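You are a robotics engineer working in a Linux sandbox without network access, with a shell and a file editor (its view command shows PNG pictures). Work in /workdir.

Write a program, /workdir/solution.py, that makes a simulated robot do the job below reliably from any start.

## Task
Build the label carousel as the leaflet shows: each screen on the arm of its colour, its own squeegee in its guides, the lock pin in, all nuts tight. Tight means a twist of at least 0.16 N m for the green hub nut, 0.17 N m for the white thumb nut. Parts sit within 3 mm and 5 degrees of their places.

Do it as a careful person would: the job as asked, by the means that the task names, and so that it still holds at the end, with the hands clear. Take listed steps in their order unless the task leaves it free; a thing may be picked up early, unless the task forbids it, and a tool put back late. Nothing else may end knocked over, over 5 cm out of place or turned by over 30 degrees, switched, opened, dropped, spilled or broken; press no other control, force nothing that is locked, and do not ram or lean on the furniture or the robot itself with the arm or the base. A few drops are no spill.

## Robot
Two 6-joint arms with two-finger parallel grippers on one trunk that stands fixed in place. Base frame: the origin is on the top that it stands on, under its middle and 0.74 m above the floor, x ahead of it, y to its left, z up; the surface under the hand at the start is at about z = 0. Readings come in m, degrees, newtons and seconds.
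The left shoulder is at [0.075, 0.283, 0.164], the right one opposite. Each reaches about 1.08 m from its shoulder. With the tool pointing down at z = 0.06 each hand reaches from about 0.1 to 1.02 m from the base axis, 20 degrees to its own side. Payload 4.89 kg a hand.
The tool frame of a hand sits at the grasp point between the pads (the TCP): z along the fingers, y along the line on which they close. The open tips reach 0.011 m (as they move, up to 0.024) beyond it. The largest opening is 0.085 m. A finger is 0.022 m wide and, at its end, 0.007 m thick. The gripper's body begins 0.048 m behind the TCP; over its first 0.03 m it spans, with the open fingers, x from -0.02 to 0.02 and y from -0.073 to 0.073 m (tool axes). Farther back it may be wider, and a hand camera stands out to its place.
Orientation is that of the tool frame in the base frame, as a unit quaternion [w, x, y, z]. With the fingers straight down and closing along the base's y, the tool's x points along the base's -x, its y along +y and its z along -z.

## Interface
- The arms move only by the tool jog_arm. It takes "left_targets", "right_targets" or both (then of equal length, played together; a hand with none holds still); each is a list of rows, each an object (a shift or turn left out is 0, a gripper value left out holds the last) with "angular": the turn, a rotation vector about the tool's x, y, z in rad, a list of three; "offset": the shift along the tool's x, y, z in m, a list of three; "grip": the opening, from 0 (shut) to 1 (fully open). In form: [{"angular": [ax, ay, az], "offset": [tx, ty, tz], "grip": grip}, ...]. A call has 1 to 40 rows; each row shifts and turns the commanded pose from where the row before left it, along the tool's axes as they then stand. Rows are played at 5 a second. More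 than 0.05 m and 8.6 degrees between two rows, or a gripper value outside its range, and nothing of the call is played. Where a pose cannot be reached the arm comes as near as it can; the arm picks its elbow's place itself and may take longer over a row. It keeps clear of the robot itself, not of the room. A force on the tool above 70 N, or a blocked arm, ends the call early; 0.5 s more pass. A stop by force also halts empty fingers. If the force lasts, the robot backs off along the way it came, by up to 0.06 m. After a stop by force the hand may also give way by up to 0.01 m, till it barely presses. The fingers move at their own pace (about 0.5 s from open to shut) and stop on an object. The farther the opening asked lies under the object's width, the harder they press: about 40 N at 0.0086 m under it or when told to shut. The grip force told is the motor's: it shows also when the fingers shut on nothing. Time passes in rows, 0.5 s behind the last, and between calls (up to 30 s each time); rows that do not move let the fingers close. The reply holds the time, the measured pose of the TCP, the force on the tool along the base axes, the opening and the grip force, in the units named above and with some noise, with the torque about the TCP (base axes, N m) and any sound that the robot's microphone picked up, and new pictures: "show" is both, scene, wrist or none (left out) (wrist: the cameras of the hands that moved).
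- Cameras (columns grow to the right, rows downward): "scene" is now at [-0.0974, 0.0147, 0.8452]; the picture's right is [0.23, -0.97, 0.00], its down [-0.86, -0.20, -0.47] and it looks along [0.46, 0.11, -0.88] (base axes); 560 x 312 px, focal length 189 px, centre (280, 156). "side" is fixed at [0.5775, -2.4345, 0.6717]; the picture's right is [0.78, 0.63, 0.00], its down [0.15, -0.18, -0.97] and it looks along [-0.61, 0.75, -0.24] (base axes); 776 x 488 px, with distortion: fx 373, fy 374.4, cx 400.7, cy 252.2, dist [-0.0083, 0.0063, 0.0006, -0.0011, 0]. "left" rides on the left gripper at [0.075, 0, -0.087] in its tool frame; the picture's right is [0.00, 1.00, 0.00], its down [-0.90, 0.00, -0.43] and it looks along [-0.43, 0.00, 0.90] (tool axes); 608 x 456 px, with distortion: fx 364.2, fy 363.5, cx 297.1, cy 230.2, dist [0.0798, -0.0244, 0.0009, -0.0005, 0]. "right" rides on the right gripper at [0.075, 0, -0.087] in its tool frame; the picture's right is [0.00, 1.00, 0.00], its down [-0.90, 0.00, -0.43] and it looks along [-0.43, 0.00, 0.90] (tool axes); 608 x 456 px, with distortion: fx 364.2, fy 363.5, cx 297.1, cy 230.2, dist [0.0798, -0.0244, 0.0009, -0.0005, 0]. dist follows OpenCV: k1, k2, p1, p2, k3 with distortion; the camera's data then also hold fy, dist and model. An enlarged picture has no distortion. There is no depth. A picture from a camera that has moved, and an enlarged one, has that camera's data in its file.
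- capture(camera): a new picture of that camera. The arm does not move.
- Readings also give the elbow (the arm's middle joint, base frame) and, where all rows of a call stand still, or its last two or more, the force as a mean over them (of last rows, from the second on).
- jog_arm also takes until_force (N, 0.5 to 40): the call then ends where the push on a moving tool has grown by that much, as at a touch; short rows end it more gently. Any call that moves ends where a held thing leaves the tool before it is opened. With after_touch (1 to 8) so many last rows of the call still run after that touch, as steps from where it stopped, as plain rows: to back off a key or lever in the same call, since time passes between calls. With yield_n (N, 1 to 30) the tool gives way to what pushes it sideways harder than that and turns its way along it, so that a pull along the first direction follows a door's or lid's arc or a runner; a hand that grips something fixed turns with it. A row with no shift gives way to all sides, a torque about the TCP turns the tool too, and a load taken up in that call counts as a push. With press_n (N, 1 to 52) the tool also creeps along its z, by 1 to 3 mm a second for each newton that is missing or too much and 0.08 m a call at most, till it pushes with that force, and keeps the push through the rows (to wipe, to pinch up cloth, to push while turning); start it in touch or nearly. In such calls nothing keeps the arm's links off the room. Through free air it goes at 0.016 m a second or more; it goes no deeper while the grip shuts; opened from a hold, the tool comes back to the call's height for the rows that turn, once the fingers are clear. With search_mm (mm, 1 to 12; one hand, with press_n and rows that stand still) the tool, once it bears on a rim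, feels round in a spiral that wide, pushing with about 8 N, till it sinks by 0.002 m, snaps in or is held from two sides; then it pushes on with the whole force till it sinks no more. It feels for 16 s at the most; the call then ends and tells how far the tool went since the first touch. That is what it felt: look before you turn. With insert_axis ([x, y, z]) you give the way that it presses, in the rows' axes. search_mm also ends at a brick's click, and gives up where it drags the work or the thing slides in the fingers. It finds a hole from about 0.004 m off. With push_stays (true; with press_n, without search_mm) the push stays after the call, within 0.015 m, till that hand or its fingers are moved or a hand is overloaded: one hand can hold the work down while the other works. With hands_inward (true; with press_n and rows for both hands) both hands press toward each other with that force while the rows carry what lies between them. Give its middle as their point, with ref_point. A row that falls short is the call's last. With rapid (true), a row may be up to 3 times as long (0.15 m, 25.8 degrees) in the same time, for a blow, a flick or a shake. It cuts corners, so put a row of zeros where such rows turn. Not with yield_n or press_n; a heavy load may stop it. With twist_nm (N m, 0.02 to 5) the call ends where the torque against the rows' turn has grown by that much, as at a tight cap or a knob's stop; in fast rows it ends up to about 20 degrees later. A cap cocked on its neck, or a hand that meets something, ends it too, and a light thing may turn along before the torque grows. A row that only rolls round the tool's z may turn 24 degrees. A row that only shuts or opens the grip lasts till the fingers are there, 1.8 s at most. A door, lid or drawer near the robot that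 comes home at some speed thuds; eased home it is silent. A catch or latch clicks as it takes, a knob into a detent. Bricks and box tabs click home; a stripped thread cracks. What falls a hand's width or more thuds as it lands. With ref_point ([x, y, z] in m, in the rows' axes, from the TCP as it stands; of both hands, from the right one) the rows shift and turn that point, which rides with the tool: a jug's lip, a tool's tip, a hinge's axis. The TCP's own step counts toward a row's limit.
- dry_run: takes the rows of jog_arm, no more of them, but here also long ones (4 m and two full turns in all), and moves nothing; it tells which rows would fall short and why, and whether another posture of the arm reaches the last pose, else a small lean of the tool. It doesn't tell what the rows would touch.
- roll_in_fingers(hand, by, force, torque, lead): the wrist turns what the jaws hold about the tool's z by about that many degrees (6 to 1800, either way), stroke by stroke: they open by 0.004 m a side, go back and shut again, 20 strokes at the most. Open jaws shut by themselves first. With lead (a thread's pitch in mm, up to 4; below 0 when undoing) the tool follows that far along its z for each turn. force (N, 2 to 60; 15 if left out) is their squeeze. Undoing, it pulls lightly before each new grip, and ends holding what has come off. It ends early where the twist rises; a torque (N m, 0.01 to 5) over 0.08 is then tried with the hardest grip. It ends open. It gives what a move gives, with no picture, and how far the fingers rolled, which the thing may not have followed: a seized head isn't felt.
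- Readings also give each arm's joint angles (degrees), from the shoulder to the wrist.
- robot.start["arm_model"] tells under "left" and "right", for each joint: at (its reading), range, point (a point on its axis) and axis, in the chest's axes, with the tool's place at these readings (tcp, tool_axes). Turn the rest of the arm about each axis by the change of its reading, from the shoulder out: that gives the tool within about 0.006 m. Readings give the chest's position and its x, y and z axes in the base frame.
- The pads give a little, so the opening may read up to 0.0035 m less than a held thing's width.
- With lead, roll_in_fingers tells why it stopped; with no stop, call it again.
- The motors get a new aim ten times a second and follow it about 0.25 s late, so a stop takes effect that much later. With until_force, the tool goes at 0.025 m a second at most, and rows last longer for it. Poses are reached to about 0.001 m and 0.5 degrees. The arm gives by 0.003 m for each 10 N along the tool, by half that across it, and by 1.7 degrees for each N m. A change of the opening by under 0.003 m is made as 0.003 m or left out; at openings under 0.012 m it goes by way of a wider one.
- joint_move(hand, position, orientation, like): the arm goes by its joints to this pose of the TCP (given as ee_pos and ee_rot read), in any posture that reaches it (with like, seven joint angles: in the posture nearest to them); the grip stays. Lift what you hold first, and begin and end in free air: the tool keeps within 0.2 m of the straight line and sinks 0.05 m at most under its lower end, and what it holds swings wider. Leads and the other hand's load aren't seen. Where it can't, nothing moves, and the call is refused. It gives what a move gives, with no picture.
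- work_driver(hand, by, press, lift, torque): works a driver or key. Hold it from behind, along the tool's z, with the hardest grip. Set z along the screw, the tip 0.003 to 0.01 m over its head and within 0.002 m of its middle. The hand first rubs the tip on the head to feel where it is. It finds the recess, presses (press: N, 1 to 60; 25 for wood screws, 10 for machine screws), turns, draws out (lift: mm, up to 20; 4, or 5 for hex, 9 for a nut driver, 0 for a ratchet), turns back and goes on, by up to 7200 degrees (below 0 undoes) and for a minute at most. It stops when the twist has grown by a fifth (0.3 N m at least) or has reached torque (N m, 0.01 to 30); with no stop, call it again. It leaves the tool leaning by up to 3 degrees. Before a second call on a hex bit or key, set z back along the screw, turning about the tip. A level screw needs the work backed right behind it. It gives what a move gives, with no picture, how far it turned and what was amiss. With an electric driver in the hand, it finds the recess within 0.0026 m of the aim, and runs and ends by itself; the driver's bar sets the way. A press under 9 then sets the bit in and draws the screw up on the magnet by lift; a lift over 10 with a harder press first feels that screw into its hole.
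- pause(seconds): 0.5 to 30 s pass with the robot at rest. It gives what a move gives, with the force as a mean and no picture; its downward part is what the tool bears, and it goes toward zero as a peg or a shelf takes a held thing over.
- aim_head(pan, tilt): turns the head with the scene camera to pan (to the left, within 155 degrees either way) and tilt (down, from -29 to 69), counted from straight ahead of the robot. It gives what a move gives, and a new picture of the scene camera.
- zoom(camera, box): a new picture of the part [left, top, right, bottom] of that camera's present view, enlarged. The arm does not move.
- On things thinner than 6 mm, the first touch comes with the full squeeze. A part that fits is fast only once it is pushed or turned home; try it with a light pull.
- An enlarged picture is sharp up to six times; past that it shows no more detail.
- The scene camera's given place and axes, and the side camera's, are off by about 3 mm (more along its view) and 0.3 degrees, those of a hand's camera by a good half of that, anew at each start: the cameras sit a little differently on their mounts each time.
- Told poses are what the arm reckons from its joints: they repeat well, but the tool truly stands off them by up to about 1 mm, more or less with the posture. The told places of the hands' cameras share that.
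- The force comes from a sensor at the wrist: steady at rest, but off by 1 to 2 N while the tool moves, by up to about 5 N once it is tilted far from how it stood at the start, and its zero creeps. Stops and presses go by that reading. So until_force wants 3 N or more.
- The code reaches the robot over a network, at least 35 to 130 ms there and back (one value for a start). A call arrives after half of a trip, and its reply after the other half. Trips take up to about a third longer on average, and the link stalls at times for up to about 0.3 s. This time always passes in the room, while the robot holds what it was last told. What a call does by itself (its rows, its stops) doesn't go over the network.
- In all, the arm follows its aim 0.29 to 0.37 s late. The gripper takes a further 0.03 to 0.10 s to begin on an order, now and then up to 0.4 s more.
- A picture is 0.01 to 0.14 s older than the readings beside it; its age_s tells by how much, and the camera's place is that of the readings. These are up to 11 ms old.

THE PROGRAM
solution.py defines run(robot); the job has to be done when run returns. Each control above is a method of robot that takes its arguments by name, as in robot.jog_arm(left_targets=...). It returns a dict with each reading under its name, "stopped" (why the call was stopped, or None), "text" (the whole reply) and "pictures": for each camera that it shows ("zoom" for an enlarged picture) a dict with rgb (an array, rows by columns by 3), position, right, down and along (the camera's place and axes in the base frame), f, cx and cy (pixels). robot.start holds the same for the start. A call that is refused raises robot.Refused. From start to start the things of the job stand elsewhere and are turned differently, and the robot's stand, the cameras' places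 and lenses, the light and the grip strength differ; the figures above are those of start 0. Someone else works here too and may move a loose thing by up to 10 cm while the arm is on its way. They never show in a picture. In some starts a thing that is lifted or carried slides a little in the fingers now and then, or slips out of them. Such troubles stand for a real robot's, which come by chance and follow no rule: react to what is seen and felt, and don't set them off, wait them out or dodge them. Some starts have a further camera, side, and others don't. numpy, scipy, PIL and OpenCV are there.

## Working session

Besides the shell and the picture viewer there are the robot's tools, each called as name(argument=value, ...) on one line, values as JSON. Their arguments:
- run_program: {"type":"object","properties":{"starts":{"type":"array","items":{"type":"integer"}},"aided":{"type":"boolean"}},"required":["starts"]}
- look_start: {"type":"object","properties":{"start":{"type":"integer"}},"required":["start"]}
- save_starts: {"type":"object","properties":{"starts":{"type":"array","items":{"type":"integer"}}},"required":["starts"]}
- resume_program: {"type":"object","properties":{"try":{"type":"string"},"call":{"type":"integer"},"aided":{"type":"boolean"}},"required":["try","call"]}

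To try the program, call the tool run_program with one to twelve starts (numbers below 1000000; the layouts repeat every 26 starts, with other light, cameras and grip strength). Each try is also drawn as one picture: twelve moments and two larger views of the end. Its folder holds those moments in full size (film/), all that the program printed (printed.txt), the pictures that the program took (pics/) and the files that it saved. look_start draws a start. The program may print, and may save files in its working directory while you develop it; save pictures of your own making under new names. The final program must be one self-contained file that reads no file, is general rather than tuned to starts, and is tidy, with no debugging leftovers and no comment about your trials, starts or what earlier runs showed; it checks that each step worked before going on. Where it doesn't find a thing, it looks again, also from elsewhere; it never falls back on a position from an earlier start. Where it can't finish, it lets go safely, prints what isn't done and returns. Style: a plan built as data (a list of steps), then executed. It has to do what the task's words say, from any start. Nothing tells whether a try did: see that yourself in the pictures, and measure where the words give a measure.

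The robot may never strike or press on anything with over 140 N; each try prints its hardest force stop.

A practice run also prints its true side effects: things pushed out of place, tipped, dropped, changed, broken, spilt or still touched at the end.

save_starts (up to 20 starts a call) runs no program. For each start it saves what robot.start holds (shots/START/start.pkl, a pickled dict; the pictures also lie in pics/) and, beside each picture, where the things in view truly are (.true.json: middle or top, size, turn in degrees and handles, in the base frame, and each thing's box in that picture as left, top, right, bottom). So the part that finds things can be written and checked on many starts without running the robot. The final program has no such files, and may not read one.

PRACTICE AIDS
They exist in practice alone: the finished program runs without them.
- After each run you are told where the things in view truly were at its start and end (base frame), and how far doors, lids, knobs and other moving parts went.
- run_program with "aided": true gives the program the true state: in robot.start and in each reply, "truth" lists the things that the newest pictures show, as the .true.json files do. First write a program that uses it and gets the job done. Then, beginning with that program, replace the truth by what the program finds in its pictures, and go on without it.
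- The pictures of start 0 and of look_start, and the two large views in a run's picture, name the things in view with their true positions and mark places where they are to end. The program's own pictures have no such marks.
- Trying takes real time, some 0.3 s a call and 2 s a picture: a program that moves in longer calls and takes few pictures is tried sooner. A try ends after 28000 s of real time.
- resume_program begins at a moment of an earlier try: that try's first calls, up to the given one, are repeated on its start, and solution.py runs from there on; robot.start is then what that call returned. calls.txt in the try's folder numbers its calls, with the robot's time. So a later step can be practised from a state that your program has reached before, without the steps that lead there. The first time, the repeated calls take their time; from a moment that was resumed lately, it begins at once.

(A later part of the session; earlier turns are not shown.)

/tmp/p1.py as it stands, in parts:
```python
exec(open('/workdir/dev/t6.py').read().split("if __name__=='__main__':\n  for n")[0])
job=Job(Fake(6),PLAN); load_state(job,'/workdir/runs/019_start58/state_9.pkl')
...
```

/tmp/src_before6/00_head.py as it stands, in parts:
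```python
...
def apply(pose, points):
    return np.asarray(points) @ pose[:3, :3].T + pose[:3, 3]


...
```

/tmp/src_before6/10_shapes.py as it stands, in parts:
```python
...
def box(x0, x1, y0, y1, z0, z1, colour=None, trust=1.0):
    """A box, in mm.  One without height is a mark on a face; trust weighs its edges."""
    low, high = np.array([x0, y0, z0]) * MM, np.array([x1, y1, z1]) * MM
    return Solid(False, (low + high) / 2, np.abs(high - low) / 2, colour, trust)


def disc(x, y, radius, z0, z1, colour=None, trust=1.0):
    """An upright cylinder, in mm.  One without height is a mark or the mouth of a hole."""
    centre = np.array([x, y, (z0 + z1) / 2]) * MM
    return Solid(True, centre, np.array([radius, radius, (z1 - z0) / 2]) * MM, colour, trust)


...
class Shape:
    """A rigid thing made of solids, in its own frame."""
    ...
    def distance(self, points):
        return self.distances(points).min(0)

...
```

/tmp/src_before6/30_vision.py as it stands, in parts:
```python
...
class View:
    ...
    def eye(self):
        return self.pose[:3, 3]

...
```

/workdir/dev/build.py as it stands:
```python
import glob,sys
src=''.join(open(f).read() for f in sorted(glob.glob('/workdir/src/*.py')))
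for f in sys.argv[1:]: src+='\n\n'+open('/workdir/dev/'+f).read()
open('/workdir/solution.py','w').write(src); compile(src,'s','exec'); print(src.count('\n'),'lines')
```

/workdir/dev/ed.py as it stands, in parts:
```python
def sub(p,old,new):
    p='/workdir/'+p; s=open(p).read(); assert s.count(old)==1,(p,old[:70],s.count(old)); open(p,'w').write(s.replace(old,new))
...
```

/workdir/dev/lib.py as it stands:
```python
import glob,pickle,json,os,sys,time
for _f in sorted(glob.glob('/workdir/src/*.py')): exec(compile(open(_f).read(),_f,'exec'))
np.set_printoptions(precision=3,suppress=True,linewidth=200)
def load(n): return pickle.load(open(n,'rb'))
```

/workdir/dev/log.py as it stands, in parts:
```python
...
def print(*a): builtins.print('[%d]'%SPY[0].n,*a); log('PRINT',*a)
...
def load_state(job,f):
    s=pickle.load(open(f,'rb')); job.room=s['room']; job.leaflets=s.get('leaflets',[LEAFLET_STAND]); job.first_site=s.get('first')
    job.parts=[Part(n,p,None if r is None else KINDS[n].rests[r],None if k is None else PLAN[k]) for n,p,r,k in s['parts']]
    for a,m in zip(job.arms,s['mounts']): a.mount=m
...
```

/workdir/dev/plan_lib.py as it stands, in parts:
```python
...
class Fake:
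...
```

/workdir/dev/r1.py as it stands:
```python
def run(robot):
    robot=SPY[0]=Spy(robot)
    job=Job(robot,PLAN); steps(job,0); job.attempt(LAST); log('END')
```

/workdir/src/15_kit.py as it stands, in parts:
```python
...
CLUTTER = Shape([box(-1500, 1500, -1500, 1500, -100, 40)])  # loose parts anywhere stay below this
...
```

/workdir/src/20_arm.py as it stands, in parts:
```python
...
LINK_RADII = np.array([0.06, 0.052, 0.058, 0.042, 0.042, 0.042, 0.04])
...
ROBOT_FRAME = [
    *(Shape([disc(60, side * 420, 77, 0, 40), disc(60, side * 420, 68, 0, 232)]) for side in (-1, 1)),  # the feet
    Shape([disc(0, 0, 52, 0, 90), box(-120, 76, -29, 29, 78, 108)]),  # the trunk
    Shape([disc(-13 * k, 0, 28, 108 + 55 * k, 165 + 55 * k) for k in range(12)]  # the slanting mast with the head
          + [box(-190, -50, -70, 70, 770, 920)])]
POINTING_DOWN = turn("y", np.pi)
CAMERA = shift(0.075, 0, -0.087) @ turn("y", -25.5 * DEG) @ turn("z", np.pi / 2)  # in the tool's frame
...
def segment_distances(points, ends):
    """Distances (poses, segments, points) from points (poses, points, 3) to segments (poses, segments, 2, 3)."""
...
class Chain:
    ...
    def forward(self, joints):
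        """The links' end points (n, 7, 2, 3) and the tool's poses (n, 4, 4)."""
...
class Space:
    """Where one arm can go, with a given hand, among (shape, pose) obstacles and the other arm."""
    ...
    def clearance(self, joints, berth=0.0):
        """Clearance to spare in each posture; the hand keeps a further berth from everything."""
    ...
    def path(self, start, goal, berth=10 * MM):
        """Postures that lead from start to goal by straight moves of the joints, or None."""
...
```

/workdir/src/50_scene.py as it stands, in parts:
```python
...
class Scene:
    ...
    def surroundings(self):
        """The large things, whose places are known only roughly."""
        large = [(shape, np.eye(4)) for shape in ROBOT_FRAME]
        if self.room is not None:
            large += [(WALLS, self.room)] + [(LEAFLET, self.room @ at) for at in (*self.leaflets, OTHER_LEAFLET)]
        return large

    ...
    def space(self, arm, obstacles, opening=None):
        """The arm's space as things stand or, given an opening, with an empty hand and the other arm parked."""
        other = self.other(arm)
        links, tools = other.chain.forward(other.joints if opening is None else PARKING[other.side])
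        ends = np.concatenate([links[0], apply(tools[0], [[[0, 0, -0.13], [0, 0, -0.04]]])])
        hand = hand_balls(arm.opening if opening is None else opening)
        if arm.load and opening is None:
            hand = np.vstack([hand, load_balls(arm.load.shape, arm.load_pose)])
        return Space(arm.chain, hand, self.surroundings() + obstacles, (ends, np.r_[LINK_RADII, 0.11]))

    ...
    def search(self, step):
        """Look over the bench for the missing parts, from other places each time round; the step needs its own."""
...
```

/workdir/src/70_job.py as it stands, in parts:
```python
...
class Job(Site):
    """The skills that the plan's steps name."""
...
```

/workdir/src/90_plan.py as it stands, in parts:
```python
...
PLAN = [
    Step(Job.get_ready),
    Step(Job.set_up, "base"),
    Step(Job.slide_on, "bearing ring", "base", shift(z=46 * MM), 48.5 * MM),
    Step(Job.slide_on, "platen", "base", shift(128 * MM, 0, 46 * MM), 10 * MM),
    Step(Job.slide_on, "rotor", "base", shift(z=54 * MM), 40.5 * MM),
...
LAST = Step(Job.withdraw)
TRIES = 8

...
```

```bash
cd /workdir && cat src/70_job.py
```

```text
# ---------------------------------------------------------------- making way for the carousel

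def level(pose):
    return flat(pose[0, 3], pose[1, 3], yaw_of(pose), pose[2, 3])


def slid(before, after):
    """The level motion from one pose to another."""
    return flat(*after[:2, 3], yaw_of(after)) @ inverse(flat(*before[:2, 3], yaw_of(before)))


def usual_grasp(grasp):
    return grasp.cost < SPARE


def upright_grasp(grasp):
    return usual_grasp(grasp) and grasp.tool[2, 2] < -0.999


def suiting(step):
    """The test for a grasp with which a step's part can be mounted."""
    return upright_grasp if step.thread else usual_grasp


class Site(Carrier):
    """Knows where the parts belong, and keeps the way there free."""

    def __init__(self, robot, plan):
        super().__init__(robot, Counter(step.part for step in plan if step.part))
        self.plan = [step for step in plan if step.host]
        self.first_site, self.next_site = None, None  # where the base was found, and where it is about to go

    def part(self, name):
        return next(part for part in self.parts if part.name == name)

    def loose(self):
        return [part for part in self.parts if not part.step]

    def mounted(self):
        return [part for part in self.parts if part.step]

    def remaining(self):
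        return [step for step in self.plan if not any(step is part.step for part in self.parts)]

    def target(self, step):
        """Where a step's part belongs, by what is known of the part that it goes on."""
        host = next((part for part in self.mounted() if part.name == step.host), self.part("base"))
        pose, seat = host.pose if self.next_site is None else self.next_site, inverse(host.step.seat) @ step.seat
        x, y, _ = apply(pose, seat[:3, 3] * [1, 1, 0.5])
        return flat(x, y, yaw_of(pose @ seat), step.seat[2, 3])

    def goals(self, step):
        """The poses in which a step's part may be let go."""
        return [raised(self.target(step), step.short) @ spin for spin in turns(KINDS[step.part].symmetry)]

    def ghosts(self):
        """The parts that are still to be mounted, where they will be."""
        if not self.mounted():
            return []
        base = [] if self.next_site is None else [(BASE.shape, self.next_site)]
        return base + [(KINDS[step.part].shape, self.target(step)) for step in self.remaining()]

    # ---- moving loose parts out of the way

    def move_away(self, part):
        """Lay a loose part down where it is in nobody's way and can be taken for its own step."""
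        step = next(step for step in self.remaining() if step.part == part.name)
        self.set_aside(part, self.goals(step), suiting(step), self.ghosts())

    def uncover(self, part):
        """Where a loose part cannot be taken for its neighbours, move one of those away."""
        if self.takings(part, self.things(part)):
            return
        others = [other for other in self.loose() if other is not part and other.rest.level < TALL]
        for other in sorted(others, key=lambda other: distances([(other.shape, other.pose)], part.middle))[:4]:
            if self.takings(part, self.things(part, other)) and self.takings(other, self.things(other)):
                return self.move_away(other)

    def make_room(self, step):
        """Move away the loose parts that could no longer be taken after a step."""
        ghost = [(KINDS[step.part].shape, self.target(step))]
        for part in self.loose():
            if part.name != step.part and part.rest.level < TALL and distances(ghost, part.middle) < 0.2:
                staying = self.things(*self.loose())
                if not self.takings(part, staying + ghost) and self.takings(part, staying):
                    self.uncover(part)
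                    self.move_away(part)

    # ---- where the base should stand

    def leeway(self, site):
        """How far the finished carousel keeps from what is fixed, with its base at a site."""
        parts = [(BASE.shape, site)] + [(KINDS[step.part].shape, site @ step.seat) for step in self.plan]
        points = np.vstack([load_balls(shape, pose)[:, :3] for shape, pose in parts if shape.radius > 0.035])
        return distances(self.surroundings() + self.fixtures(), points).min()

    def hardship(self, site):
        """How awkward the worst step is with the base at a site; infinite if the carousel cannot be built."""
        built, worst = self.fixtures() + [(BASE.shape, site)], 0.0 if self.leeway(site) > 4 * MM else np.inf
        for step in itertools.takewhile(lambda _: worst < np.inf, self.plan):
            kind, seat = KINDS[step.part], site @ step.seat
            options = list(filter(suiting(step), grasps(kind.shape, kind.rests[0])))
            ways = self.usable(options, [raised(seat, step.short) @ spin for spin in turns(kind.symmetry)], built)
            worst = max(worst, min((way[0] for way in ways), default=np.inf))
            built.append((kind.shape, seat))
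        return worst

    def better_site(self):
        """The best site for the base, of those that are as near as can be to where it was found."""
        middle = shift(*BASE.shape.middle)
        for distance, angle in ((0.043, 22), (0.08, 45), (0.13, 45)):
            sites = [self.first_site @ middle @ turn("z", bearing) @ shift(share * distance)
                     @ turn("z", swing * angle * DEG - bearing) @ inverse(middle)
                     for bearing in np.arange(16) * np.pi / 8 for share in (0.6, 1) for swing in np.linspace(-1, 1, 7)]
            roomy = sorted(sites, key=lambda site: 0.02 * abs(yaw_of(inverse(self.first_site) @ site))
                           - min(self.leeway(site), 0.035))[:10]
            hardships = [self.hardship(site) for site in roomy]
            if min(hardships) < np.inf:
                return roomy[int(np.argmin(hardships))]
        raise Trouble("there is no site with room for the carousel")

    def drag(self, base, site):
        """Slide the base over the bench by its block, after clearing its way."""
        self.next_site = site
        track = [(base.shape, pose) for pose in line(base.pose, site, 10 * MM)]
        for part in self.loose():
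            if distances(track, load_balls(part.shape, part.pose)[:, :3]).min() < 12 * MM:
                self.uncover(part)
                self.move_away(part)
        self.next_site = None
        way = self.direct(base, [site], usual_grasp)
        if way is None:
            raise Trouble("the base cannot be reached")
        self.seize(way)
        way.arm.feel(site @ inverse(way.arm.load_pose), 4 * MM, 40)
        self.let_go(way.arm)
        self.remeasure(way.arm, base)

    # ---- keeping track of the carousel

    def move_carousel(self, motion):
        for part in self.mounted():
            part.pose = motion @ part.pose

    def find_carousel(self):
        """Look from high above for the carousel, by its uppermost large part."""
        large = [part for part in self.mounted() if part.shape.radius > 0.07]
        key = max(large, key=lambda part: part.step.seat[2, 3])
        rest = Rest(shift(z=key.step.seat[2, 3]), key.step.seat[2, 3] + key.rest.level, 1, [])
        above = (aimed(key.middle, 0.45, heading * DEG, 20 * DEG) for heading in range(-135, 181, 45))
        self.clutter = CLUTTER, shift(z=0.085)
        try:
            for view in self.overlook(above):
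                for pose in candidates(view, key.shape, rest, key.middle[:2] - 0.15, key.middle[:2] + 0.15, 8):
                    found = fit([view], key.shape, pose, 3 * MM)
                    if convincing(view, key.shape, found):
                        return self.move_carousel(slid(key.pose, found.pose))
        finally:
            self.clutter = CLUTTER, np.eye(4)


# ---------------------------------------------------------------- putting parts on the carousel

HOVER = 12 * MM  # a part waits this far above the first thing that it can touch
SEATED = np.array([3 * MM, 3 * MM, 0.5 * MM, 0.8 * DEG, 0.8 * DEG, 4 * DEG])
PLACED = np.array([3 * MM, 3 * MM, 4 * MM, 2 * DEG, 2 * DEG, 5 * DEG])


class Job(Site):
    """The skills that the plan's steps name."""

    # ---- what all mounting has in common

    def astray(self, step):
        """The parts that an earlier try has left on a step's seat."""
        middle = apply(self.target(step), KINDS[step.part].shape.middle)
        return [part for part in self.at_hand(step) if norm(part.middle - middle) < 0.03]

    def fetch(self, step):
        """Get a step's part into a hand, with a grasp that will also do for mounting it; tell which arm."""
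        for arm in self.arms:
            if arm.load and arm.offers > 0:
                return arm
        self.empty_hands(self.ghosts())
        self.search(step)
        self.make_room(step)
        for _ in range(3):
            parts = self.astray(step) or self.at_hand(step)
            way = cheapest(filter(None, (self.direct(part, self.goals(step), suiting(step)) for part in parts)))
            if way:
                self.note("way", way)
                self.take(way)
                way.arm.offers = 2
                return way.arm
            part = max(parts, key=lambda part: bool(self.takings(part, self.things(part))))
            if part.rest.level > TALL:
                break
            self.uncover(part)
            self.move_away(part)
        raise Trouble(f"the {step.part} cannot be brought to its place")

    def measure_host(self, host, views, seat):
        found = best_fit(views, host.shape, host.pose, SEATED, shift(*seat), self.things(host))
        self.note("host", found, host, views)
        if found.score < (0.45 if host.name == "base" else 0.6):  # the base's grey edges are faint
            self.find_carousel()
            raise Trouble(f"the {host.name} is not where it was")
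        if host.name == "base":
            self.move_carousel(slid(host.pose, found.pose))
        elif host.name == "rotor":
            self.move_carousel(shift(*(found.pose - host.pose)[:2, 3]))
        host.pose = found.pose

    def line_up(self, arm, step):
        """Hover over the seat, measure the host and the load, and tell the tool's pose when the part is home."""
        part, host, goal = arm.load, self.part(step.host), self.place_for(arm, self.goals(step), self.things())
        arm.offers = 0 if goal is None else arm.offers - 1
        if goal is None:
            raise Trouble(f"the {part.name} cannot be mounted as it is held")
        spin = inverse(raised(self.target(step), step.short)) @ goal
        hover = raised(self.target(step) @ spin @ inverse(arm.load_pose), step.entry + HOVER)
        seat = apply(goal, part.shape.middle * [0.4, 1, 0])
        outlook, views = self.outlook(arm, hover, host, seat), []
        self.travel(arm, outlook)
        self.check_hold(arm)
        if apart(outlook, hover) > MM:
            views.append(arm.look(around(seat, 0.06)))
            views[0].blockers.append((part.shape, arm.pose @ arm.load_pose))
            arm.glide(hover)
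            self.check_hold(arm)
        views.append(arm.look(np.vstack([around(seat, 0.03), apply(arm.pose @ arm.load_pose, part.shape.corners)])))
        if not self.measure_load(arm, views[-1]):
            arm.offers = 0
            raise Trouble(f"the {part.name} has slid too far in the fingers")
        self.measure_host(host, views, seat)
        home = self.target(step) @ spin @ inverse(arm.load_pose)
        arm.settle(raised(home, step.entry + 3 * MM))
        return home

    def lower(self, arm, home, aim, enough):
        """Lower the load toward a height over home; where it catches higher than enough, let it find its way."""
        for coaxing in ({"yield_n": 2}, {"search_mm": 3}, {"yield_n": 2}, None):
            arm.feel(raised(arm.pose, home[2, 3] + aim - arm.pose[2, 3]), 3 * MM, 5)
            self.note("lower", arm, home)
            self.check_hold(arm)
            if arm.pose[2, 3] - home[2, 3] < enough:
                return
            if coaxing:
                arm.press(8, 3, **coaxing)
        arm.glide(raised(arm.pose, ABOVE), 10 * MM)
        raise Trouble(f"the {arm.load.name} does not go down")

    def push_home(self, part, step):
        """Press a part into its seat with the tips of the shut fingers; tell which arm did it."""
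        tips = Grasp(shift(z=part.shape.high[2] + tip_reach(0)) @ POINTING_DOWN, 0)
        seated = raised(level(part.pose), step.seat[2, 3] - part.pose[2, 3])
        choices = self.usable([tips], [seated @ spin for spin in turns(0)], self.things(part))
        if not choices:
            raise Trouble(f"the {part.name} cannot be reached")
        _, arm, _, pose = min(choices, key=lambda choice: choice[0] + 0.5 * self.parked(choice[1]))
        tool = pose @ tips.tool
        self.spread(arm, 0)
        self.travel(arm, raised(tool, 18 * MM))
        arm.feel(tool, 3 * MM, 5)
        for force in (15, 30, 40, 50):
            arm.press(force, 6)
            self.note("lower", arm, tool)
            if arm.pose[2, 3] - tool[2, 3] < 0.6 * MM and force > 15:
                break
        arm.glide(raised(tool, ABOVE))
        arm.grip(40 * MM)
        return arm

    def run_down(self, arm, seat, pitch):
        """Turn the held nut nearly down its stud, in long strokes of the wrist; the fingers end open round it."""
        rolls, width, nut = np.arange(-165, 166, 10) * DEG, arm.grasp.width, arm.pose @ arm.load_pose
        postures = np.c_[np.tile(arm.joints[:5], (len(rolls), 1)), rolls]
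        askew = untwist(arm.load_pose @ arm.grasp.tool)
        arm.load, askew = None, norm(askew[:2]) > 1.5 * MM or norm(askew[3:5]) > 2.5 * DEG
        blocked = self.space(arm, [], width + 2 * GAP).clearance(postures) <= 0
        first = max(rolls[blocked & (rolls < arm.joints[5])] + 10 * DEG, default=rolls[0])
        last = min(rolls[blocked & (rolls > arm.joints[5])] - 10 * DEG, default=rolls[-1])
        travel = nut[2, 3] - seat[2, 3] - 0.9 * MM
        while True:
            angle = 0 if askew else np.clip(last - arm.joints[5], 0, travel / pitch * 2 * np.pi)
            stopped = arm.spin(angle, pitch, twist_nm=0.12)
            self.note("spin", angle / DEG, stopped, arm.moment, arm.force)
            travel, askew = travel - pitch * angle / (2 * np.pi), False
            arm.grip(width + 2 * GAP)
            done = stopped or travel < 0.1 * pitch
            over = flat(*seat[:2, 3], 0, seat[2, 3] + travel + 0.9 * MM + arm.grasp.tool[2, 3])
            if lean_of(arm.pose @ POINTING_DOWN) > DEG:
                arm.glide(over @ turn("z", yaw_of(arm.pose) + np.pi) @ POINTING_DOWN, 5 * MM)
            arm.spin(((first + last) / 2 if done else first) - arm.joints[5])
            arm.glide(over @ turn("z", yaw_of(arm.pose) + np.pi) @ POINTING_DOWN)
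            if done:
                return
            arm.grip(width - 6 * MM)

    def tighten(self, arm, pitch, torque):
        """Roll the nut between the open fingers until it resists with the torque; tell whether it did."""
        return any("torque asked" in (arm.roll(720, lead=pitch / MM, torque=torque)["stopped"] or "") for _ in range(3))

    def confirm(self, arm, part, step):
        """Look at a part that has been let go, and count it as mounted if it is in its place."""
        target, others, body, seen = self.target(step), self.things(part), part.shape.solids[0].centre, False
        part.pose = supposed = raised(part.pose, target[2, 3] - part.pose[2, 3])
        elsewhere = (aimed(part.middle, 0.25, yaw_of(arm.pose) + k * 70 * DEG, 12 * DEG) for k in range(5))
        for view in itertools.chain([arm.look(part.outline)], itertools.islice(self.overlook(elsewhere, part.outline), 2)):
            found = best_fit([view], part.shape, supposed, PLACED, others=others)
            self.note("placed", found, part, view, target)
            if found.score > 0.6 and found.count > 20:
                seen, part.pose, off = True, found.pose, apply(found.pose, body) - apply(target, body)
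                if norm(off[:2]) < 4.5 * MM and abs(off[2]) < 3 * MM and lean_of(found.pose) < 6.5 * DEG:
                    part.pose, part.step = raised(found.pose, -off[2]), step
                    return
        if not seen:
            self.forget(part, "is not on the carousel")
        raise Trouble(f"the {part.name} does not sit in its place")

    # ---- the skills

    def get_ready(self, step):
        """Find the way about the room, and check both cameras."""
        if self.room is None:
            self.find_room()
        for arm in self.arms:
            if arm.mount is None:
                self.calibrate(arm)
        self.find_leaflet()

    def set_up(self, step):
        """Leave the base where it stands or, if the carousel cannot be built there, slide it a little."""
        self.next_site = None
        self.empty_hands(self.ghosts())
        self.search(step)
        base = self.part("base")
        base.step = step
        if self.first_site is None:
            self.first_site = level(base.pose)
        if self.hardship(level(base.pose)) == np.inf:
            self.drag(base, self.better_site())
            if self.hardship(level(base.pose)) == np.inf:
                raise Trouble("there is not yet room round the base")

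    def slide_on(self, step):
        arm = self.fetch(step)
        part, home = arm.load, self.line_up(arm, step)
        self.lower(arm, home, step.short or -2 * MM, step.short + 1.8 * MM)
        self.let_go(arm)
        self.confirm(arm, part, step)

    def lock(self, step):
        """Put the pin through the rotor, draw the rotor round by it until it is over the tube, and press it in."""
        if not self.astray(step):
            arm, rotor, base = self.fetch(step), self.part("rotor"), self.part("base")
            pin, home = arm.load, self.line_up(arm, step)
            self.lower(arm, home, 12 * MM, 14 * MM)
            swing = level(rotor.pose) @ turn("z", yaw_of(base.pose) - yaw_of(rotor.pose)) @ inverse(level(rotor.pose))
            arm.glide(shift(*(swing @ home - home)[:3, 3]) @ arm.pose, MM)
            rotor.pose = swing @ rotor.pose
            self.lower(arm, home, step.short, 8.3 * MM)
            self.let_go(arm)
            pin.pose = raised(self.target(step), step.short)
        pin = self.astray(step)[0]
        self.confirm(self.push_home(pin, step), pin, step)

    def screw_on(self, step):
        """Start a nut on its stud, run it down and tighten it."""
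        arm, (pitch, torque) = self.fetch(step), step.thread
        nut, home = arm.load, self.line_up(arm, step)
        self.lower(arm, home, step.entry - 7 * MM, step.entry - 2 * MM)
        nut.pose = seat = self.target(step)
        self.run_down(arm, seat, pitch)
        tight = self.tighten(arm, pitch, torque)
        arm.glide(raised(arm.pose, ABOVE), 20 * MM)
        if not tight:
            raise Trouble(f"the {nut.name} does not become tight")
        self.confirm(arm, nut, step)
        host = self.part(step.host)
        host.pose = seat @ inverse(step.seat) @ host.step.seat  # the nut has drawn it level

    def withdraw(self, step):
        """Leave nothing in the hands, and take both arms away."""
        self.empty_hands([])
        for arm in sorted(self.arms, key=self.parked):
            self.park(arm)

    def attempt(self, step):
        """Carry out a step, and try it again where it goes wrong; tell whether it is done."""
        for _ in range(TRIES):
            try:
                step.skill(self, step)
                return True
            except (Trouble, self.arms[0].robot.Refused) as trouble:
                print(f"{describe(step)}: {trouble}")
        return False

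    def note(self, *a):
        pass
```

```bash
cd /workdir && cat /tmp/p1.py 2>/dev/null | head -40; cat dev/lib.py | head -40; cat > /tmp/p2.py <<'E'
import sys,pickle,re
sys.path.insert(0,'/workdir/dev')
import glob
src=''.join(open(f).read() for f in sorted(glob.glob('/workdir/src/*.py')))
exec(src)
out,opening=pickle.load(open('/workdir/runs/020_start58/probe.pkl','rb'))
print(opening,len(out))
from collections import Counter
c=Counter(re.sub(r'[-\d.]+','N',re.sub(r'row \d+(, \d+)*','ROWS',o[5]))[:300] for o in out)
for k,v in c.most_common(10): print(v,k)
E
python /tmp/p2.py
```

```text
exec(open('/workdir/dev/t6.py').read().split("if __name__=='__main__':\n  for n")[0])
job=Job(Fake(6),PLAN); load_state(job,'/workdir/runs/019_start58/state_9.pkl')
w=job.direct([p for p in job.loose() if p.name=='red screen'][0],job.goals(PLAN[9]),usual_grasp); arm=w.arm
def parts(job,arm,q,opening):
    sp=job.space(arm,[],opening); links,tools=arm.chain.forward(q); t=sp.along[:,None]
    pts=np.vstack([links[0,sp.link,0]*(1-t)+links[0,sp.link,1]*t,apply(tools[0],sp.hand[:,:3])]); link=np.r_[sp.link,np.full(len(sp.hand),7)]; rad=np.r_[LINK_RADII[sp.link],sp.hand[:,3]]
    out=[]
    for k,sh in enumerate(ROBOT_FRAME):
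        d=sh.distance(pts)-rad; d[link<2]=9; i=d.argmin()
        if d[i]<0.09: out.append('frame%d link%d %.0f'%(k,link[i],d[i]*1e3)+(str((sp.hand[i-len(sp.link),:3]*1e3).round()) if link[i]==7 else ''))
    ends,th=sp.other_arm; d=segment_distances(pts[None],ends[None])[0]-th[:,None]-rad; a,i=np.unravel_index(d.argmin(),d.shape)
    if d.min()<0.12: out.append('other%d link%d %.0f'%(a,link[i],d.min()*1e3))
    return out
for dz in (0,0.011,0.03): q=arm.chain.solve(raised(w.start@w.grasp.tool,dz)); print(q/DEG,parts(job,arm,q,0.032))
P=load('/workdir/runs/017_start0/probe.pkl'); job=layout(0)
for side,qs,row,why_,oj in P:
    arm=[a for a in job.arms if a.side==side][0]
    if row and 'body' in why_: print(side,why_[:50],(np.abs(np.array(oj)-PARKING[job.other(arm).side]).max()/DEG).round(),parts(job,arm,np.array(qs)[row-2],0.085))
import glob,pickle,json,os,sys,time
for _f in sorted(glob.glob('/workdir/src/*.py')): exec(compile(open(_f).read(),_f,'exec'))
np.set_printoptions(precision=3,suppress=True,linewidth=200)
def load(n): return pickle.load(open(n,'rb'))
0.032 184
115 right hand would fall short: ROWS (ROWS: the arm would meet the other arm; short by N m and N degrees; no clear posture reaches the last pose from here)
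63 right hand would fall short: ROWS (ROWS: the arm would meet the robot's body; short by N m and N degrees; no clear posture reaches the last pose from here)
5 every row is in reach
1 right hand would fall short: ROWS (ROWS: the arm would meet the other arm; short by N m and N degrees; no clear posture reaches the last pose from here; it does with the tool turned by [N, N, N] degrees about the base axes)
```

```bash
cd /workdir && cat > /tmp/p2.py <<'E'
import sys,pickle,re
exec(open('/workdir/dev/t6.py').read().split("if __name__=='__main__':\n  for n")[0])
job=Job(Fake(6),PLAN); load_state(job,'/workdir/runs/019_start58/state_9.pkl')
arm=job.arms[0]
out,opening=pickle.load(open('/workdir/runs/020_start58/probe.pkl','rb'))
sp=job.space(arm,[],opening)
rows=[]
for b,z,lean,yaw,q,t in out:
    m=re.search(r"fall short: row (\d+)[^(]*\(row (\d+): ([^;]*)",t)
    if not m: 
        i=33; why='none'
    else:
        i=int(m[1])-7; why=m[3][-12:]
    if i<0: 
        print(b,z,lean,yaw,'lead',i,why); continue
    links,tools=arm.chain.forward(q[i]); tt=sp.along[:,None]
    pts=np.vstack([links[0,sp.link,0]*(1-tt)+links[0,sp.link,1]*tt,apply(tools[0],sp.hand[:,:3])]); link=np.r_[sp.link,np.full(len(sp.hand),7)]; rad=np.r_[LINK_RADII[sp.link],sp.hand[:,3]]
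    d=ROBOT_FRAME[1].distance(pts)-rad; k=d.argmin()
    ends,th=sp.other_arm; d2=segment_distances(pts[None],ends[None])[0]-th[:,None]-rad; a,j=np.unravel_index(d2.argmin(),d2.shape)
    rows.append((why,b,z,lean,yaw,i,round(d[k]*1e3),link[k],(pts[k,2]*1e3).round(),(sp.hand[k-len(sp.link),:3]*1e3).round() if link[k]==7 else '', 'other',a,link[j],round(d2.min()*1e3), 'clear %.0f'%(sp.clearance(q[i])[0]*1e3)))
for r in sorted(rows,key=lambda r:(r[0],-r[6])): 
    if r[0]!='e other arm' or float(r[-1].split()[1])>-8: print(*r)
E
python /tmp/p2.py | awk 'NR<=400' | cut -c1-150 | awk '{c[$1$2]++; if (c[$1$2]<=28) print}'
```

```text
he other arm -65 0.07 -20 315 4 9 7 157.0 [ 82.   0. -99.] other 0 7 19 clear -26
he other arm -20 0.07 20 270 25 7 7 151.0 [  7. -54. -60.] other 0 7 39 clear -6
he other arm -20 0.07 -20 90 25 7 7 151.0 [ -7.  54. -60.] other 0 7 39 clear -6
he other arm -65 0.003 0 90 22 7 7 117.0 [-43.   8. -91.] other 0 7 39 clear -6
he other arm -65 0.035 0 90 22 7 7 149.0 [-43.   8. -91.] other 0 7 36 clear -9
he other arm -65 0.11 20 225 25 6 7 191.0 [  7. -54. -60.] other 0 7 20 clear -25
he other arm -65 0.11 -20 45 25 6 7 191.0 [ -7.  54. -60.] other 0 7 20 clear -25
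he other arm -20 0.07 -20 0 5 5 7 157.0 [ 82.   0. -99.] other 0 7 41 clear -4
he other arm -65 0.003 0 135 22 5 7 117.0 [-43.  -8. -91.] other 0 7 32 clear -13
he other arm -65 0.035 0 135 22 5 7 149.0 [-43.  -8. -91.] other 0 7 28 clear -17
he other arm -65 0.11 -20 315 5 5 7 197.0 [ 82.   0. -99.] other 0 7 20 clear -25
he other arm -65 0.003 0 315 13 4 7 125.0 [ 82.   0. -99.] other 0 7 26 clear -19
he other arm -65 0.035 0 315 13 4 7 157.0 [ 82.   0. -99.] other 0 7 19 clear -26
he other arm -65 0.07 0 0 20 4 7 172.0 [  7.  61. -79.] other 0 7 37 clear -8
he other arm -65 0.07 0 180 20 4 7 172.0 [ -7. -61. -79.] other 0 7 37 clear -8
he other arm -65 0.07 20 180 16 4 7 164.0 [ -7. -61. -79.] other 0 7 25 clear -20
he other arm -65 0.07 -20 0 16 4 7 164.0 [  7.  61. -79.] other 0 7 25 clear -20
he other arm -65 0.11 20 0 27 4 7 173.0 [  7.  47. -42.] other 0 7 41 clear -4
he other arm -65 0.11 -20 180 27 4 7 173.0 [ -7. -47. -42.] other 0 7 41 clear -4
he other arm -20 0.003 0 135 23 3 7 117.0 [-43.   8. -91.] other 0 7 52 clear -1
he other arm -20 0.035 0 135 23 3 7 149.0 [-43.   8. -91.] other 0 7 49 clear -1
he other arm -20 0.07 -20 315 8 3 7 157.0 [ 82.   0. -99.] other 0 7 51 clear -13
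he other arm -65 0.003 20 270 24 3 7 146.0 [ 82.   0. -99.] other 0 7 34 clear -11
he other arm -65 0.003 -20 90 31 3 7 7.0 [-11.  23.  23.] other 0 7 38 clear -7
he other arm -65 0.035 20 135 11 3 6 251.0  other 0 7 29 clear -16
he other arm -65 0.07 0 90 23 3 7 184.0 [-43.   8. -91.] other 0 7 34 clear -11
he other arm -65 0.07 20 135 13 3 7 180.0 [ -43.   -8. -110.] other 0 7 21 clear -24
he other arm -65 0.07 -20 270 8 3 7 157.0 [ 82.   0. -99.] other 0 7 43 clear -2
none -20 0.11 -20 135 33 1 7 232.0 [-43.   8. -91.] other 0 7 50 clear -3
none -20 0.11 -20 180 33 1 7 232.0 [-43.  -8. -91.] other 0 7 64 clear -3
none -65 0.11 -20 135 33 1 7 232.0 [-43.  -8. -91.] other 0 7 49 clear -3
none -20 0.11 20 0 33 -3 7 253.0 [ 82.   0. -99.] other 0 7 44 clear -7
none -20 0.11 20 315 33 -3 7 253.0 [ 82.   0. -99.] other 0 7 49 clear -7
robot's body -20 0.003 20 90 7 41 7 97.0 [ -7.  61. -79.] other 0 7 101 clear -1
robot's body -20 0.003 -20 270 7 41 7 97.0 [  7. -61. -79.] other 0 7 101 clear -1
robot's body -20 0.07 20 135 8 26 7 180.0 [ -43.    8. -110.] other 0 7 74 clear -13
robot's body -65 0.035 -20 135 26 25 7 39.0 [-11. -23.  23.] other 0 7 55 clear 10
robot's body -65 0.07 -20 135 27 25 7 192.0 [-43.  -8. -91.] other 0 7 54 clear 9
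robot's body -20 0.003 20 45 21 24 7 51.0 [  6.  41. -26.] other 0 7 74 clear 5
robot's body -20 0.003 20 270 20 24 7 101.0 [  7. -61. -79.] other 0 7 72 clear 20
robot's body -20 0.003 -20 225 21 24 7 51.0 [ -6. -41. -26.] other 0 7 87 clear 5
robot's body -20 0.035 20 135 6 24 6 251.0  other 0 7 82 clear -13
robot's body -65 0.003 20 0 21 24 7 51.0 [  6.  41. -26.] other 0 7 50 clear 5
robot's body -65 0.003 -20 180 21 24 7 51.0 [ -6. -41. -26.] other 0 7 74 clear 21
robot's body -20 0.07 -20 180 28 21 7 192.0 [-43.  -8. -91.] other 0 7 69 clear 17
robot's body -20 0.003 -20 90 21 20 7 101.0 [ -7.  61. -79.] other 0 7 69 clear 16
robot's body -65 0.003 0 0 16 20 7 105.0 [  7.  61. -79.] other 0 7 59 clear 14
robot's body -65 0.003 0 180 16 20 7 105.0 [ -7. -61. -79.] other 0 7 64 clear 16
robot's body -65 0.07 -20 90 28 20 7 192.0 [-43.   8. -91.] other 0 7 46 clear 1
robot's body -20 0.003 20 135 4 19 5 256.0  other 0 5 84 clear -11
robot's body -20 0.11 20 135 10 19 7 220.0 [ -43.    8. -110.] other 0 7 75 clear -14
robot's body -65 0.003 20 45 13 18 7 97.0 [ -7.  61. -79.] other 0 7 63 clear 14
robot's body -65 0.003 -20 225 13 18 7 97.0 [  7. -61. -79.] other 0 7 63 clear 14
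robot's body -65 0.035 20 0 23 18 7 98.0 [  7.  47. -42.] other 0 7 42 clear -3
robot's body -20 0.003 -20 315 4 17 7 90.0 [ 82.   0. -99.] other 0 7 82 clear -11
robot's body -20 0.035 -20 180 28 17 7 39.0 [-11. -23.  23.] other 0 7 66 clear 16
robot's body -65 0.003 20 225 22 17 7 101.0 [  7. -61. -79.] other 0 7 42 clear -3
robot's body -65 0.003 -20 45 22 17 7 101.0 [ -7.  61. -79.] other 0 7 42 clear -3
robot's body -20 0.07 -20 135 29 16 7 192.0 [-43.   8. -91.] other 0 7 62 clear 12
robot's body -65 0.035 -20 90 28 15 7 39.0 [-11.  23.  23.] other 0 7 43 clear -2
robot's body -65 0.035 -20 180 24 15 7 98.0 [ -7. -47. -42.] other 0 7 57 clear 11
```

```bash
cd /workdir && cat > /tmp/p3.py <<'E'
import sys,pickle,re
exec(open('/workdir/dev/t6.py').read().split("if __name__=='__main__':\n  for n")[0])
job=Job(Fake(6),PLAN); load_state(job,'/workdir/runs/019_start58/state_9.pkl')
arm=job.arms[0]
out,opening=pickle.load(open('/workdir/runs/020_start58/probe.pkl','rb'))
sp=job.space(arm,[],opening)
D=[]
for b,z,lean,yaw,q,t in out:
    m=re.search(r"fall short: row (\d+)[^(]*\(row (\d+): ([^;]*)",t)
    if not m or 'body' not in m[3]: continue
    i=int(m[1])-7
    if i<1: continue
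    tools=arm.chain.forward(q[i])[1]; pts=apply(tools[0],sp.hand[:,:3]); 
    D.append((b,z,lean,yaw,pts,sp.clearance(q[i])[0]))
def show(sh):
    r=np.array([min(c,(sh.distance(p)-sp.hand[:,3]-sp.hand[:,4]).min()) for *_,p,c in D])*1e3
    return np.percentile(r,[0,25,50,75,90,100]).round(0)
for R in (77,85,90,95,100):
  for H in (40,70,90,110):
    print(R,H,show(Shape([disc(60,420,R,0,H)])))
for W in (65,70,75,80):
  for H in (40,70,90,110):
    print('box',W,H,show(Shape([box(60-W,60+W,420-W,420+W,0,H)])))
E
python /tmp/p3.py
```

```text
77 40 [-29.  -5.   0.   9.  14.  21.]
77 70 [-29.  -5.   0.   9.  13.  17.]
77 90 [-29.  -7.  -1.   6.  11.  16.]
77 110 [-29.  -9.  -2.   5.  10.  16.]
85 40 [-29.  -5.   0.   6.  13.  17.]
85 70 [-29.  -7.  -1.   4.   8.  10.]
85 90 [-29. -11.  -4.   2.   5.  10.]
85 110 [-29. -13.  -8.  -1.   5.  10.]
90 40 [-29.  -5.  -1.   6.  10.  17.]
90 70 [-29.  -8.  -3.   0.   3.  10.]
90 90 [-29. -13.  -8.  -2.  -0.  10.]
90 110 [-29. -15. -11.  -2.  -0.  10.]
95 40 [-29.  -7.  -2.   5.   9.  17.]
95 70 [-29. -11.  -6.  -2.   1.   6.]
95 90 [-29. -14. -11.  -6.  -2.   6.]
95 110 [-29. -20. -14.  -7.  -4.   6.]
100 40 [-29.  -8.  -2.   2.   9.  17.]
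100 70 [-29. -14. -10.  -5.  -1.   3.]
100 90 [-29. -19. -13. -10.  -7.   1.]
100 110 [-31. -24. -17. -10.  -7.   1.]
box 65 40 [-29.  -5.   0.   9.  13.  17.]
box 65 70 [-29.  -6.  -1.   5.   9.  17.]
box 65 90 [-29.  -8.  -2.   4.   8.  17.]
box 65 110 [-29. -11.  -3.   2.   6.  17.]
box 70 40 [-29.  -5.   0.   6.  12.  17.]
box 70 70 [-29.  -8.  -2.   4.   7.  17.]
box 70 90 [-29. -11.  -5.   1.   5.  17.]
box 70 110 [-29. -13.  -6.  -1.   5.  17.]
box 75 40 [-29.  -5.   0.   6.  12.  17.]
box 75 70 [-29. -10.  -3.   2.   5.  17.]
box 75 90 [-29. -13.  -8.  -2.   4.  17.]
box 75 110 [-30. -16. -11.  -3.   2.  17.]
box 80 40 [-29.  -7.  -2.   5.  11.  17.]
box 80 70 [-29. -11.  -4.  -1.   3.  13.]
box 80 90 [-29. -15. -11.  -3.   0.  12.]
box 80 110 [-35. -20. -13.  -5.  -1.  12.]
```

```bash
cd /workdir && cat dev/ed.py dev/all6.sh && cat dev/t6.py && grep -n "ROBOT_FRAME" src/*.py
```

```text
def sub(p,old,new):
    p='/workdir/'+p; s=open(p).read(); assert s.count(old)==1,(p,old[:70],s.count(old)); open(p,'w').write(s.replace(old,new))
def between(p,a,b,new):
    p='/workdir/'+p; s=open(p).read(); assert s.count(a)==1,(p,a,s.count(a)); i=s.index(a); j=len(s) if b is None else s.index(b,i); open(p,'w').write(s[:i]+new+s[j:])
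#!/bin/bash
# dry-plan layouts on two cores -> /tmp/all6.txt
cd /workdir; L=${@:-$(seq 0 25)}; echo $L | tr ' ' '\n' | OMP_NUM_THREADS=1 OPENBLAS_NUM_THREADS=1 xargs -P2 -n1 timeout 400 python dev/t6.py > /tmp/all6.txt 2>&1; sort -n /tmp/all6.txt
# offline dry planning over saved survey states (layout numbers): simulates the whole plan without a robot
exec(open('/workdir/dev/map.py').read().split("if __name__=='__main__':\n    ims")[0])
def short(n): return ''.join(x[:3] for x in n.split()).replace('thunut','tn').replace('squ','Q').replace('scr','S')
def dry(job,first=2):
    out=[]
    def fake_aside(part,goals,suits,ghosts):
        w=job.detour(part,goals,suits,ghosts)
        if w is None: raise Trouble(part.name+' cannot be reached')
        out.append('<%s %s%.1f%s>'%(short(part.name),w.arm.side[0],w.cost,'/' if w.grasp.slant else '')); part.pose=w.goal
    job.set_aside=fake_aside; job.search=lambda s:None
    W=[]
    job.take=lambda w:W.append(w)
    def fake_seize(w): out.append('DRAG'+w.arm.side[0]+str(six(inverse(w.part.pose@shift(0.061))@w.goal@shift(0.061)).round()[[0,1,5]])); w.part.pose=w.goal; w.arm.load_pose=np.eye(4)
    job.seize=fake_seize; job.let_go=lambda a:None; job.remeasure=lambda a,p:0
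    for a in job.arms: a.feel=lambda *a:None
    try: job.set_up(PLAN[1]); out.append('h%.2f l%.0f'%(job.hardship(job.part('base').pose),job.leeway(job.part('base').pose)*1e3))
    except Trouble as t: out.append('FAIL site %s'%t); return out
    for step in PLAN[first:]:
        if not any(p.name==step.part for p in job.loose()): continue
        try: job.fetch(step); w=W[-1]
        except Trouble as t: out.append('FAIL %s: %s'%(step.part,t)); break
        if w.cost>1.2: out.append('%s:%s%.1f'%(short(step.part),w.arm.side[0],w.cost))
        w.part.pose=job.target(step); w.part.step=step
        for a in job.arms: a.joints=PARKING[a.side]+(0.3 if a is w.arm else 0)
    return out
def culprit(job,arm,tool,opening,obst):
    q=arm.chain.solve(tool)
    if not np.isfinite(q).all(): return 'noIK'
    if arm.chain.margin(q)[0]<0: return 'range'
    out=[]
    for sh,po in job.surroundings()+obst+[(TABLE,np.eye(4))]:
        sp=job.space(arm,[],opening); sp.obstacles=Space(arm.chain,sp.hand,[(sh,po)],sp.other_arm).obstacles; sp.other_arm=(sp.other_arm[0]+5,sp.other_arm[1])
        c=sp._clearance(q,0)[0]; sp.obstacles=[]
        if c<=0 and c<sp._clearance(q,0)[0]: out.append('%s%.0f'%(([short(k) for k in KINDS if KINDS[k].shape is sh]+[k[:4] for k in ('WALLS','LEAFLET','TABLE') if globals()[k] is sh]+['ROBO']*(sh in ROBOT_FRAME)+['fix'])[0],c*1e3))
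    sp=job.space(arm,[],opening); sp.obstacles=[]; c=sp._clearance(q,0)[0]
    if c<=0: out.append('arms%.0f'%(c*1e3))
    return '+'.join(out) or 'ok'
def why(job,part,poses=None):
    for arm in job.arms:
        r=Counter(culprit(job,arm,p@g.tool,g.width+2*GAP,job.things(part))+'/'+culprit(job,arm,raised(p@g.tool,ABOVE),g.width+2*GAP,job.things(part)) for g in grasps(part.shape,part.rest) for p in (poses or alike(part.pose,part.rest))[::3 if not part.rest.symmetry else 1])
        print('  ',arm.side,dict(sorted(r.items(),key=lambda kv:len(kv[0]))[:24]))
if __name__=='__main__':
  for n in map(int,sys.argv[1:]):
    job=layout(n); t=time.time()
    print(n,' '.join(dry(job)),'%.0fs'%(time.time()-t),flush=True)
src/20_arm.py:7:ROBOT_FRAME = [
src/20_arm.py:163:            near = (link > 1) | (shape not in (*ROBOT_FRAME, CLUTTER))
src/50_scene.py:79:        large = [(shape, np.eye(4)) for shape in ROBOT_FRAME]
src/50_scene.py:300:                others = self.things(*clashes) + [(shape, np.eye(4)) for shape in ROBOT_FRAME]
```

```bash
cd /workdir && python - <<'E'
exec(open('dev/ed.py').read())
sub('src/20_arm.py','''POINTING_DOWN = turn''','''KEEP_OUT = [Shape([disc(60, side * 420, 91, 0, 80)]) for side in (-1, 1)]  # the robot lets no hand nearer its feet
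POINTING_DOWN = turn''')
sub('src/20_arm.py','(*ROBOT_FRAME, CLUTTER))','(*ROBOT_FRAME, *KEEP_OUT, CLUTTER))')
sub('src/50_scene.py','''        return Space(arm.chain, hand, self.surroundings() + obstacles, (ends, np.r_[LINK_RADII, 0.11]))''',
'''        obstacles = self.surroundings() + [(shape, np.eye(4)) for shape in KEEP_OUT] + obstacles
        return Space(arm.chain, hand, obstacles, (ends, np.r_[LINK_RADII, 0.11]))''')
sub('src/90_plan.py','TRIES = 8','TRIES = 12')
E
timeout 570 dev/all6.sh
```

```text
0 h0.52 l31 <locpin l2.9> locpin:r1.6 16s
1 h0.52 l44 locpin:r2.0 <blaS l1.8/> <tn l1.0/> <tn r0.1> <tn r0.3> 25s
2 h0.57 l43 <locpin l2.7> locpin:r1.8 blaS:l1.5 13s
3 h0.52 l31 <locpin r1.6> locpin:r1.6 <tn l3.6/> 17s
4 h0.52 l19 locpin:r2.2 <tn l1.1/> 16s
5 h0.52 l27 <pla r2.0> <locpin r1.7> locpin:r1.8 <blaS r1.9/> <tn r0.6> 20s
6 <locpin r1.6> <blaS r0.4> <tn r0.0> DRAGr[ 40. -16.  -7.] h0.52 l23 locpin:r1.8 <redS r2.2> <tn r0.0> 50s
7 h0.52 l27 locpin:l2.6 redS:l1.9 tn:l1.6 <tn r0.7> 13s
8 h0.52 l19 locpin:r2.2 <hubnut r0.1> <tn l1.0> <tn r0.1> 14s
9 h0.52 l29 locpin:r2.0 17s
10 h0.52 l24 locpin:l2.8 <blaS r1.2> <tn r0.2> <tn r0.2> 19s
11 h0.52 l42 locpin:l2.9 <redS l2.5> <blaS r1.2> <tn r0.2> 22s
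12 h0.52 l36 <locpin l2.6> locpin:r1.6 <tn r2.7/> 19s
13 <pla r0.1> DRAGr[ 40. -16.  -7.] h0.52 l16 locpin:r1.6 <tn l3.1/> 31s
14 h0.52 l26 <locpin r2.6> locpin:r1.6 <redS r1.4> 15s
15 h0.52 l32 <pla l3.1> <locpin l2.2> locpin:l1.7 <hubnut l0.5> <tn r1.2> 15s
16 h0.52 l27 locpin:l2.0 10s
17 h0.94 l24 <pla r2.2> <locpin l3.6> locpin:r1.8 redS:l1.3 yelQ:r1.5 13s
18 h0.52 l26 <col r1.1> <locpin l4.6> locpin:r2.0 <blaS r2.2> <tn r1.6> 13s
19 h0.52 l23 <pla l2.4> <locpin r2.8> locpin:r1.8 <hubnut r0.1> blaS:l1.6 <tn r1.2> <tn l3.8/> <tn r0.5> <tn r0.2> 24s
20 h0.52 l26 <locpin l2.4> locpin:l1.8 <tn r2.3> <tn r0.2> 18s
21 h0.65 l43 locpin:l2.9 blaS:l1.3 10s
22 h0.52 l41 <locpin l2.6> locpin:r1.6 <redS r1.6> <blaS l1.8/> <tn r0.5> 22s
23 h0.52 l31 locpin:r2.4 <tn r1.0> 13s
24 h0.52 l36 <pla r1.4> locpin:l1.9 <tn r0.6> 16s
25 h0.52 l33 <locpin l4.0> locpin:r2.0 <bluS l1.5> blaS:l1.4 <tn r1.6> 16s
```

```bash
cd /workdir && python dev/build.py log.py r1.py && python dev/lint.py
```

```text
2089 lines
undefined set()
unknown attrs {('self', 'name')}
unused {'ndimage', '_', 'run'}
long [(949, 122), (1863, 123)]
```

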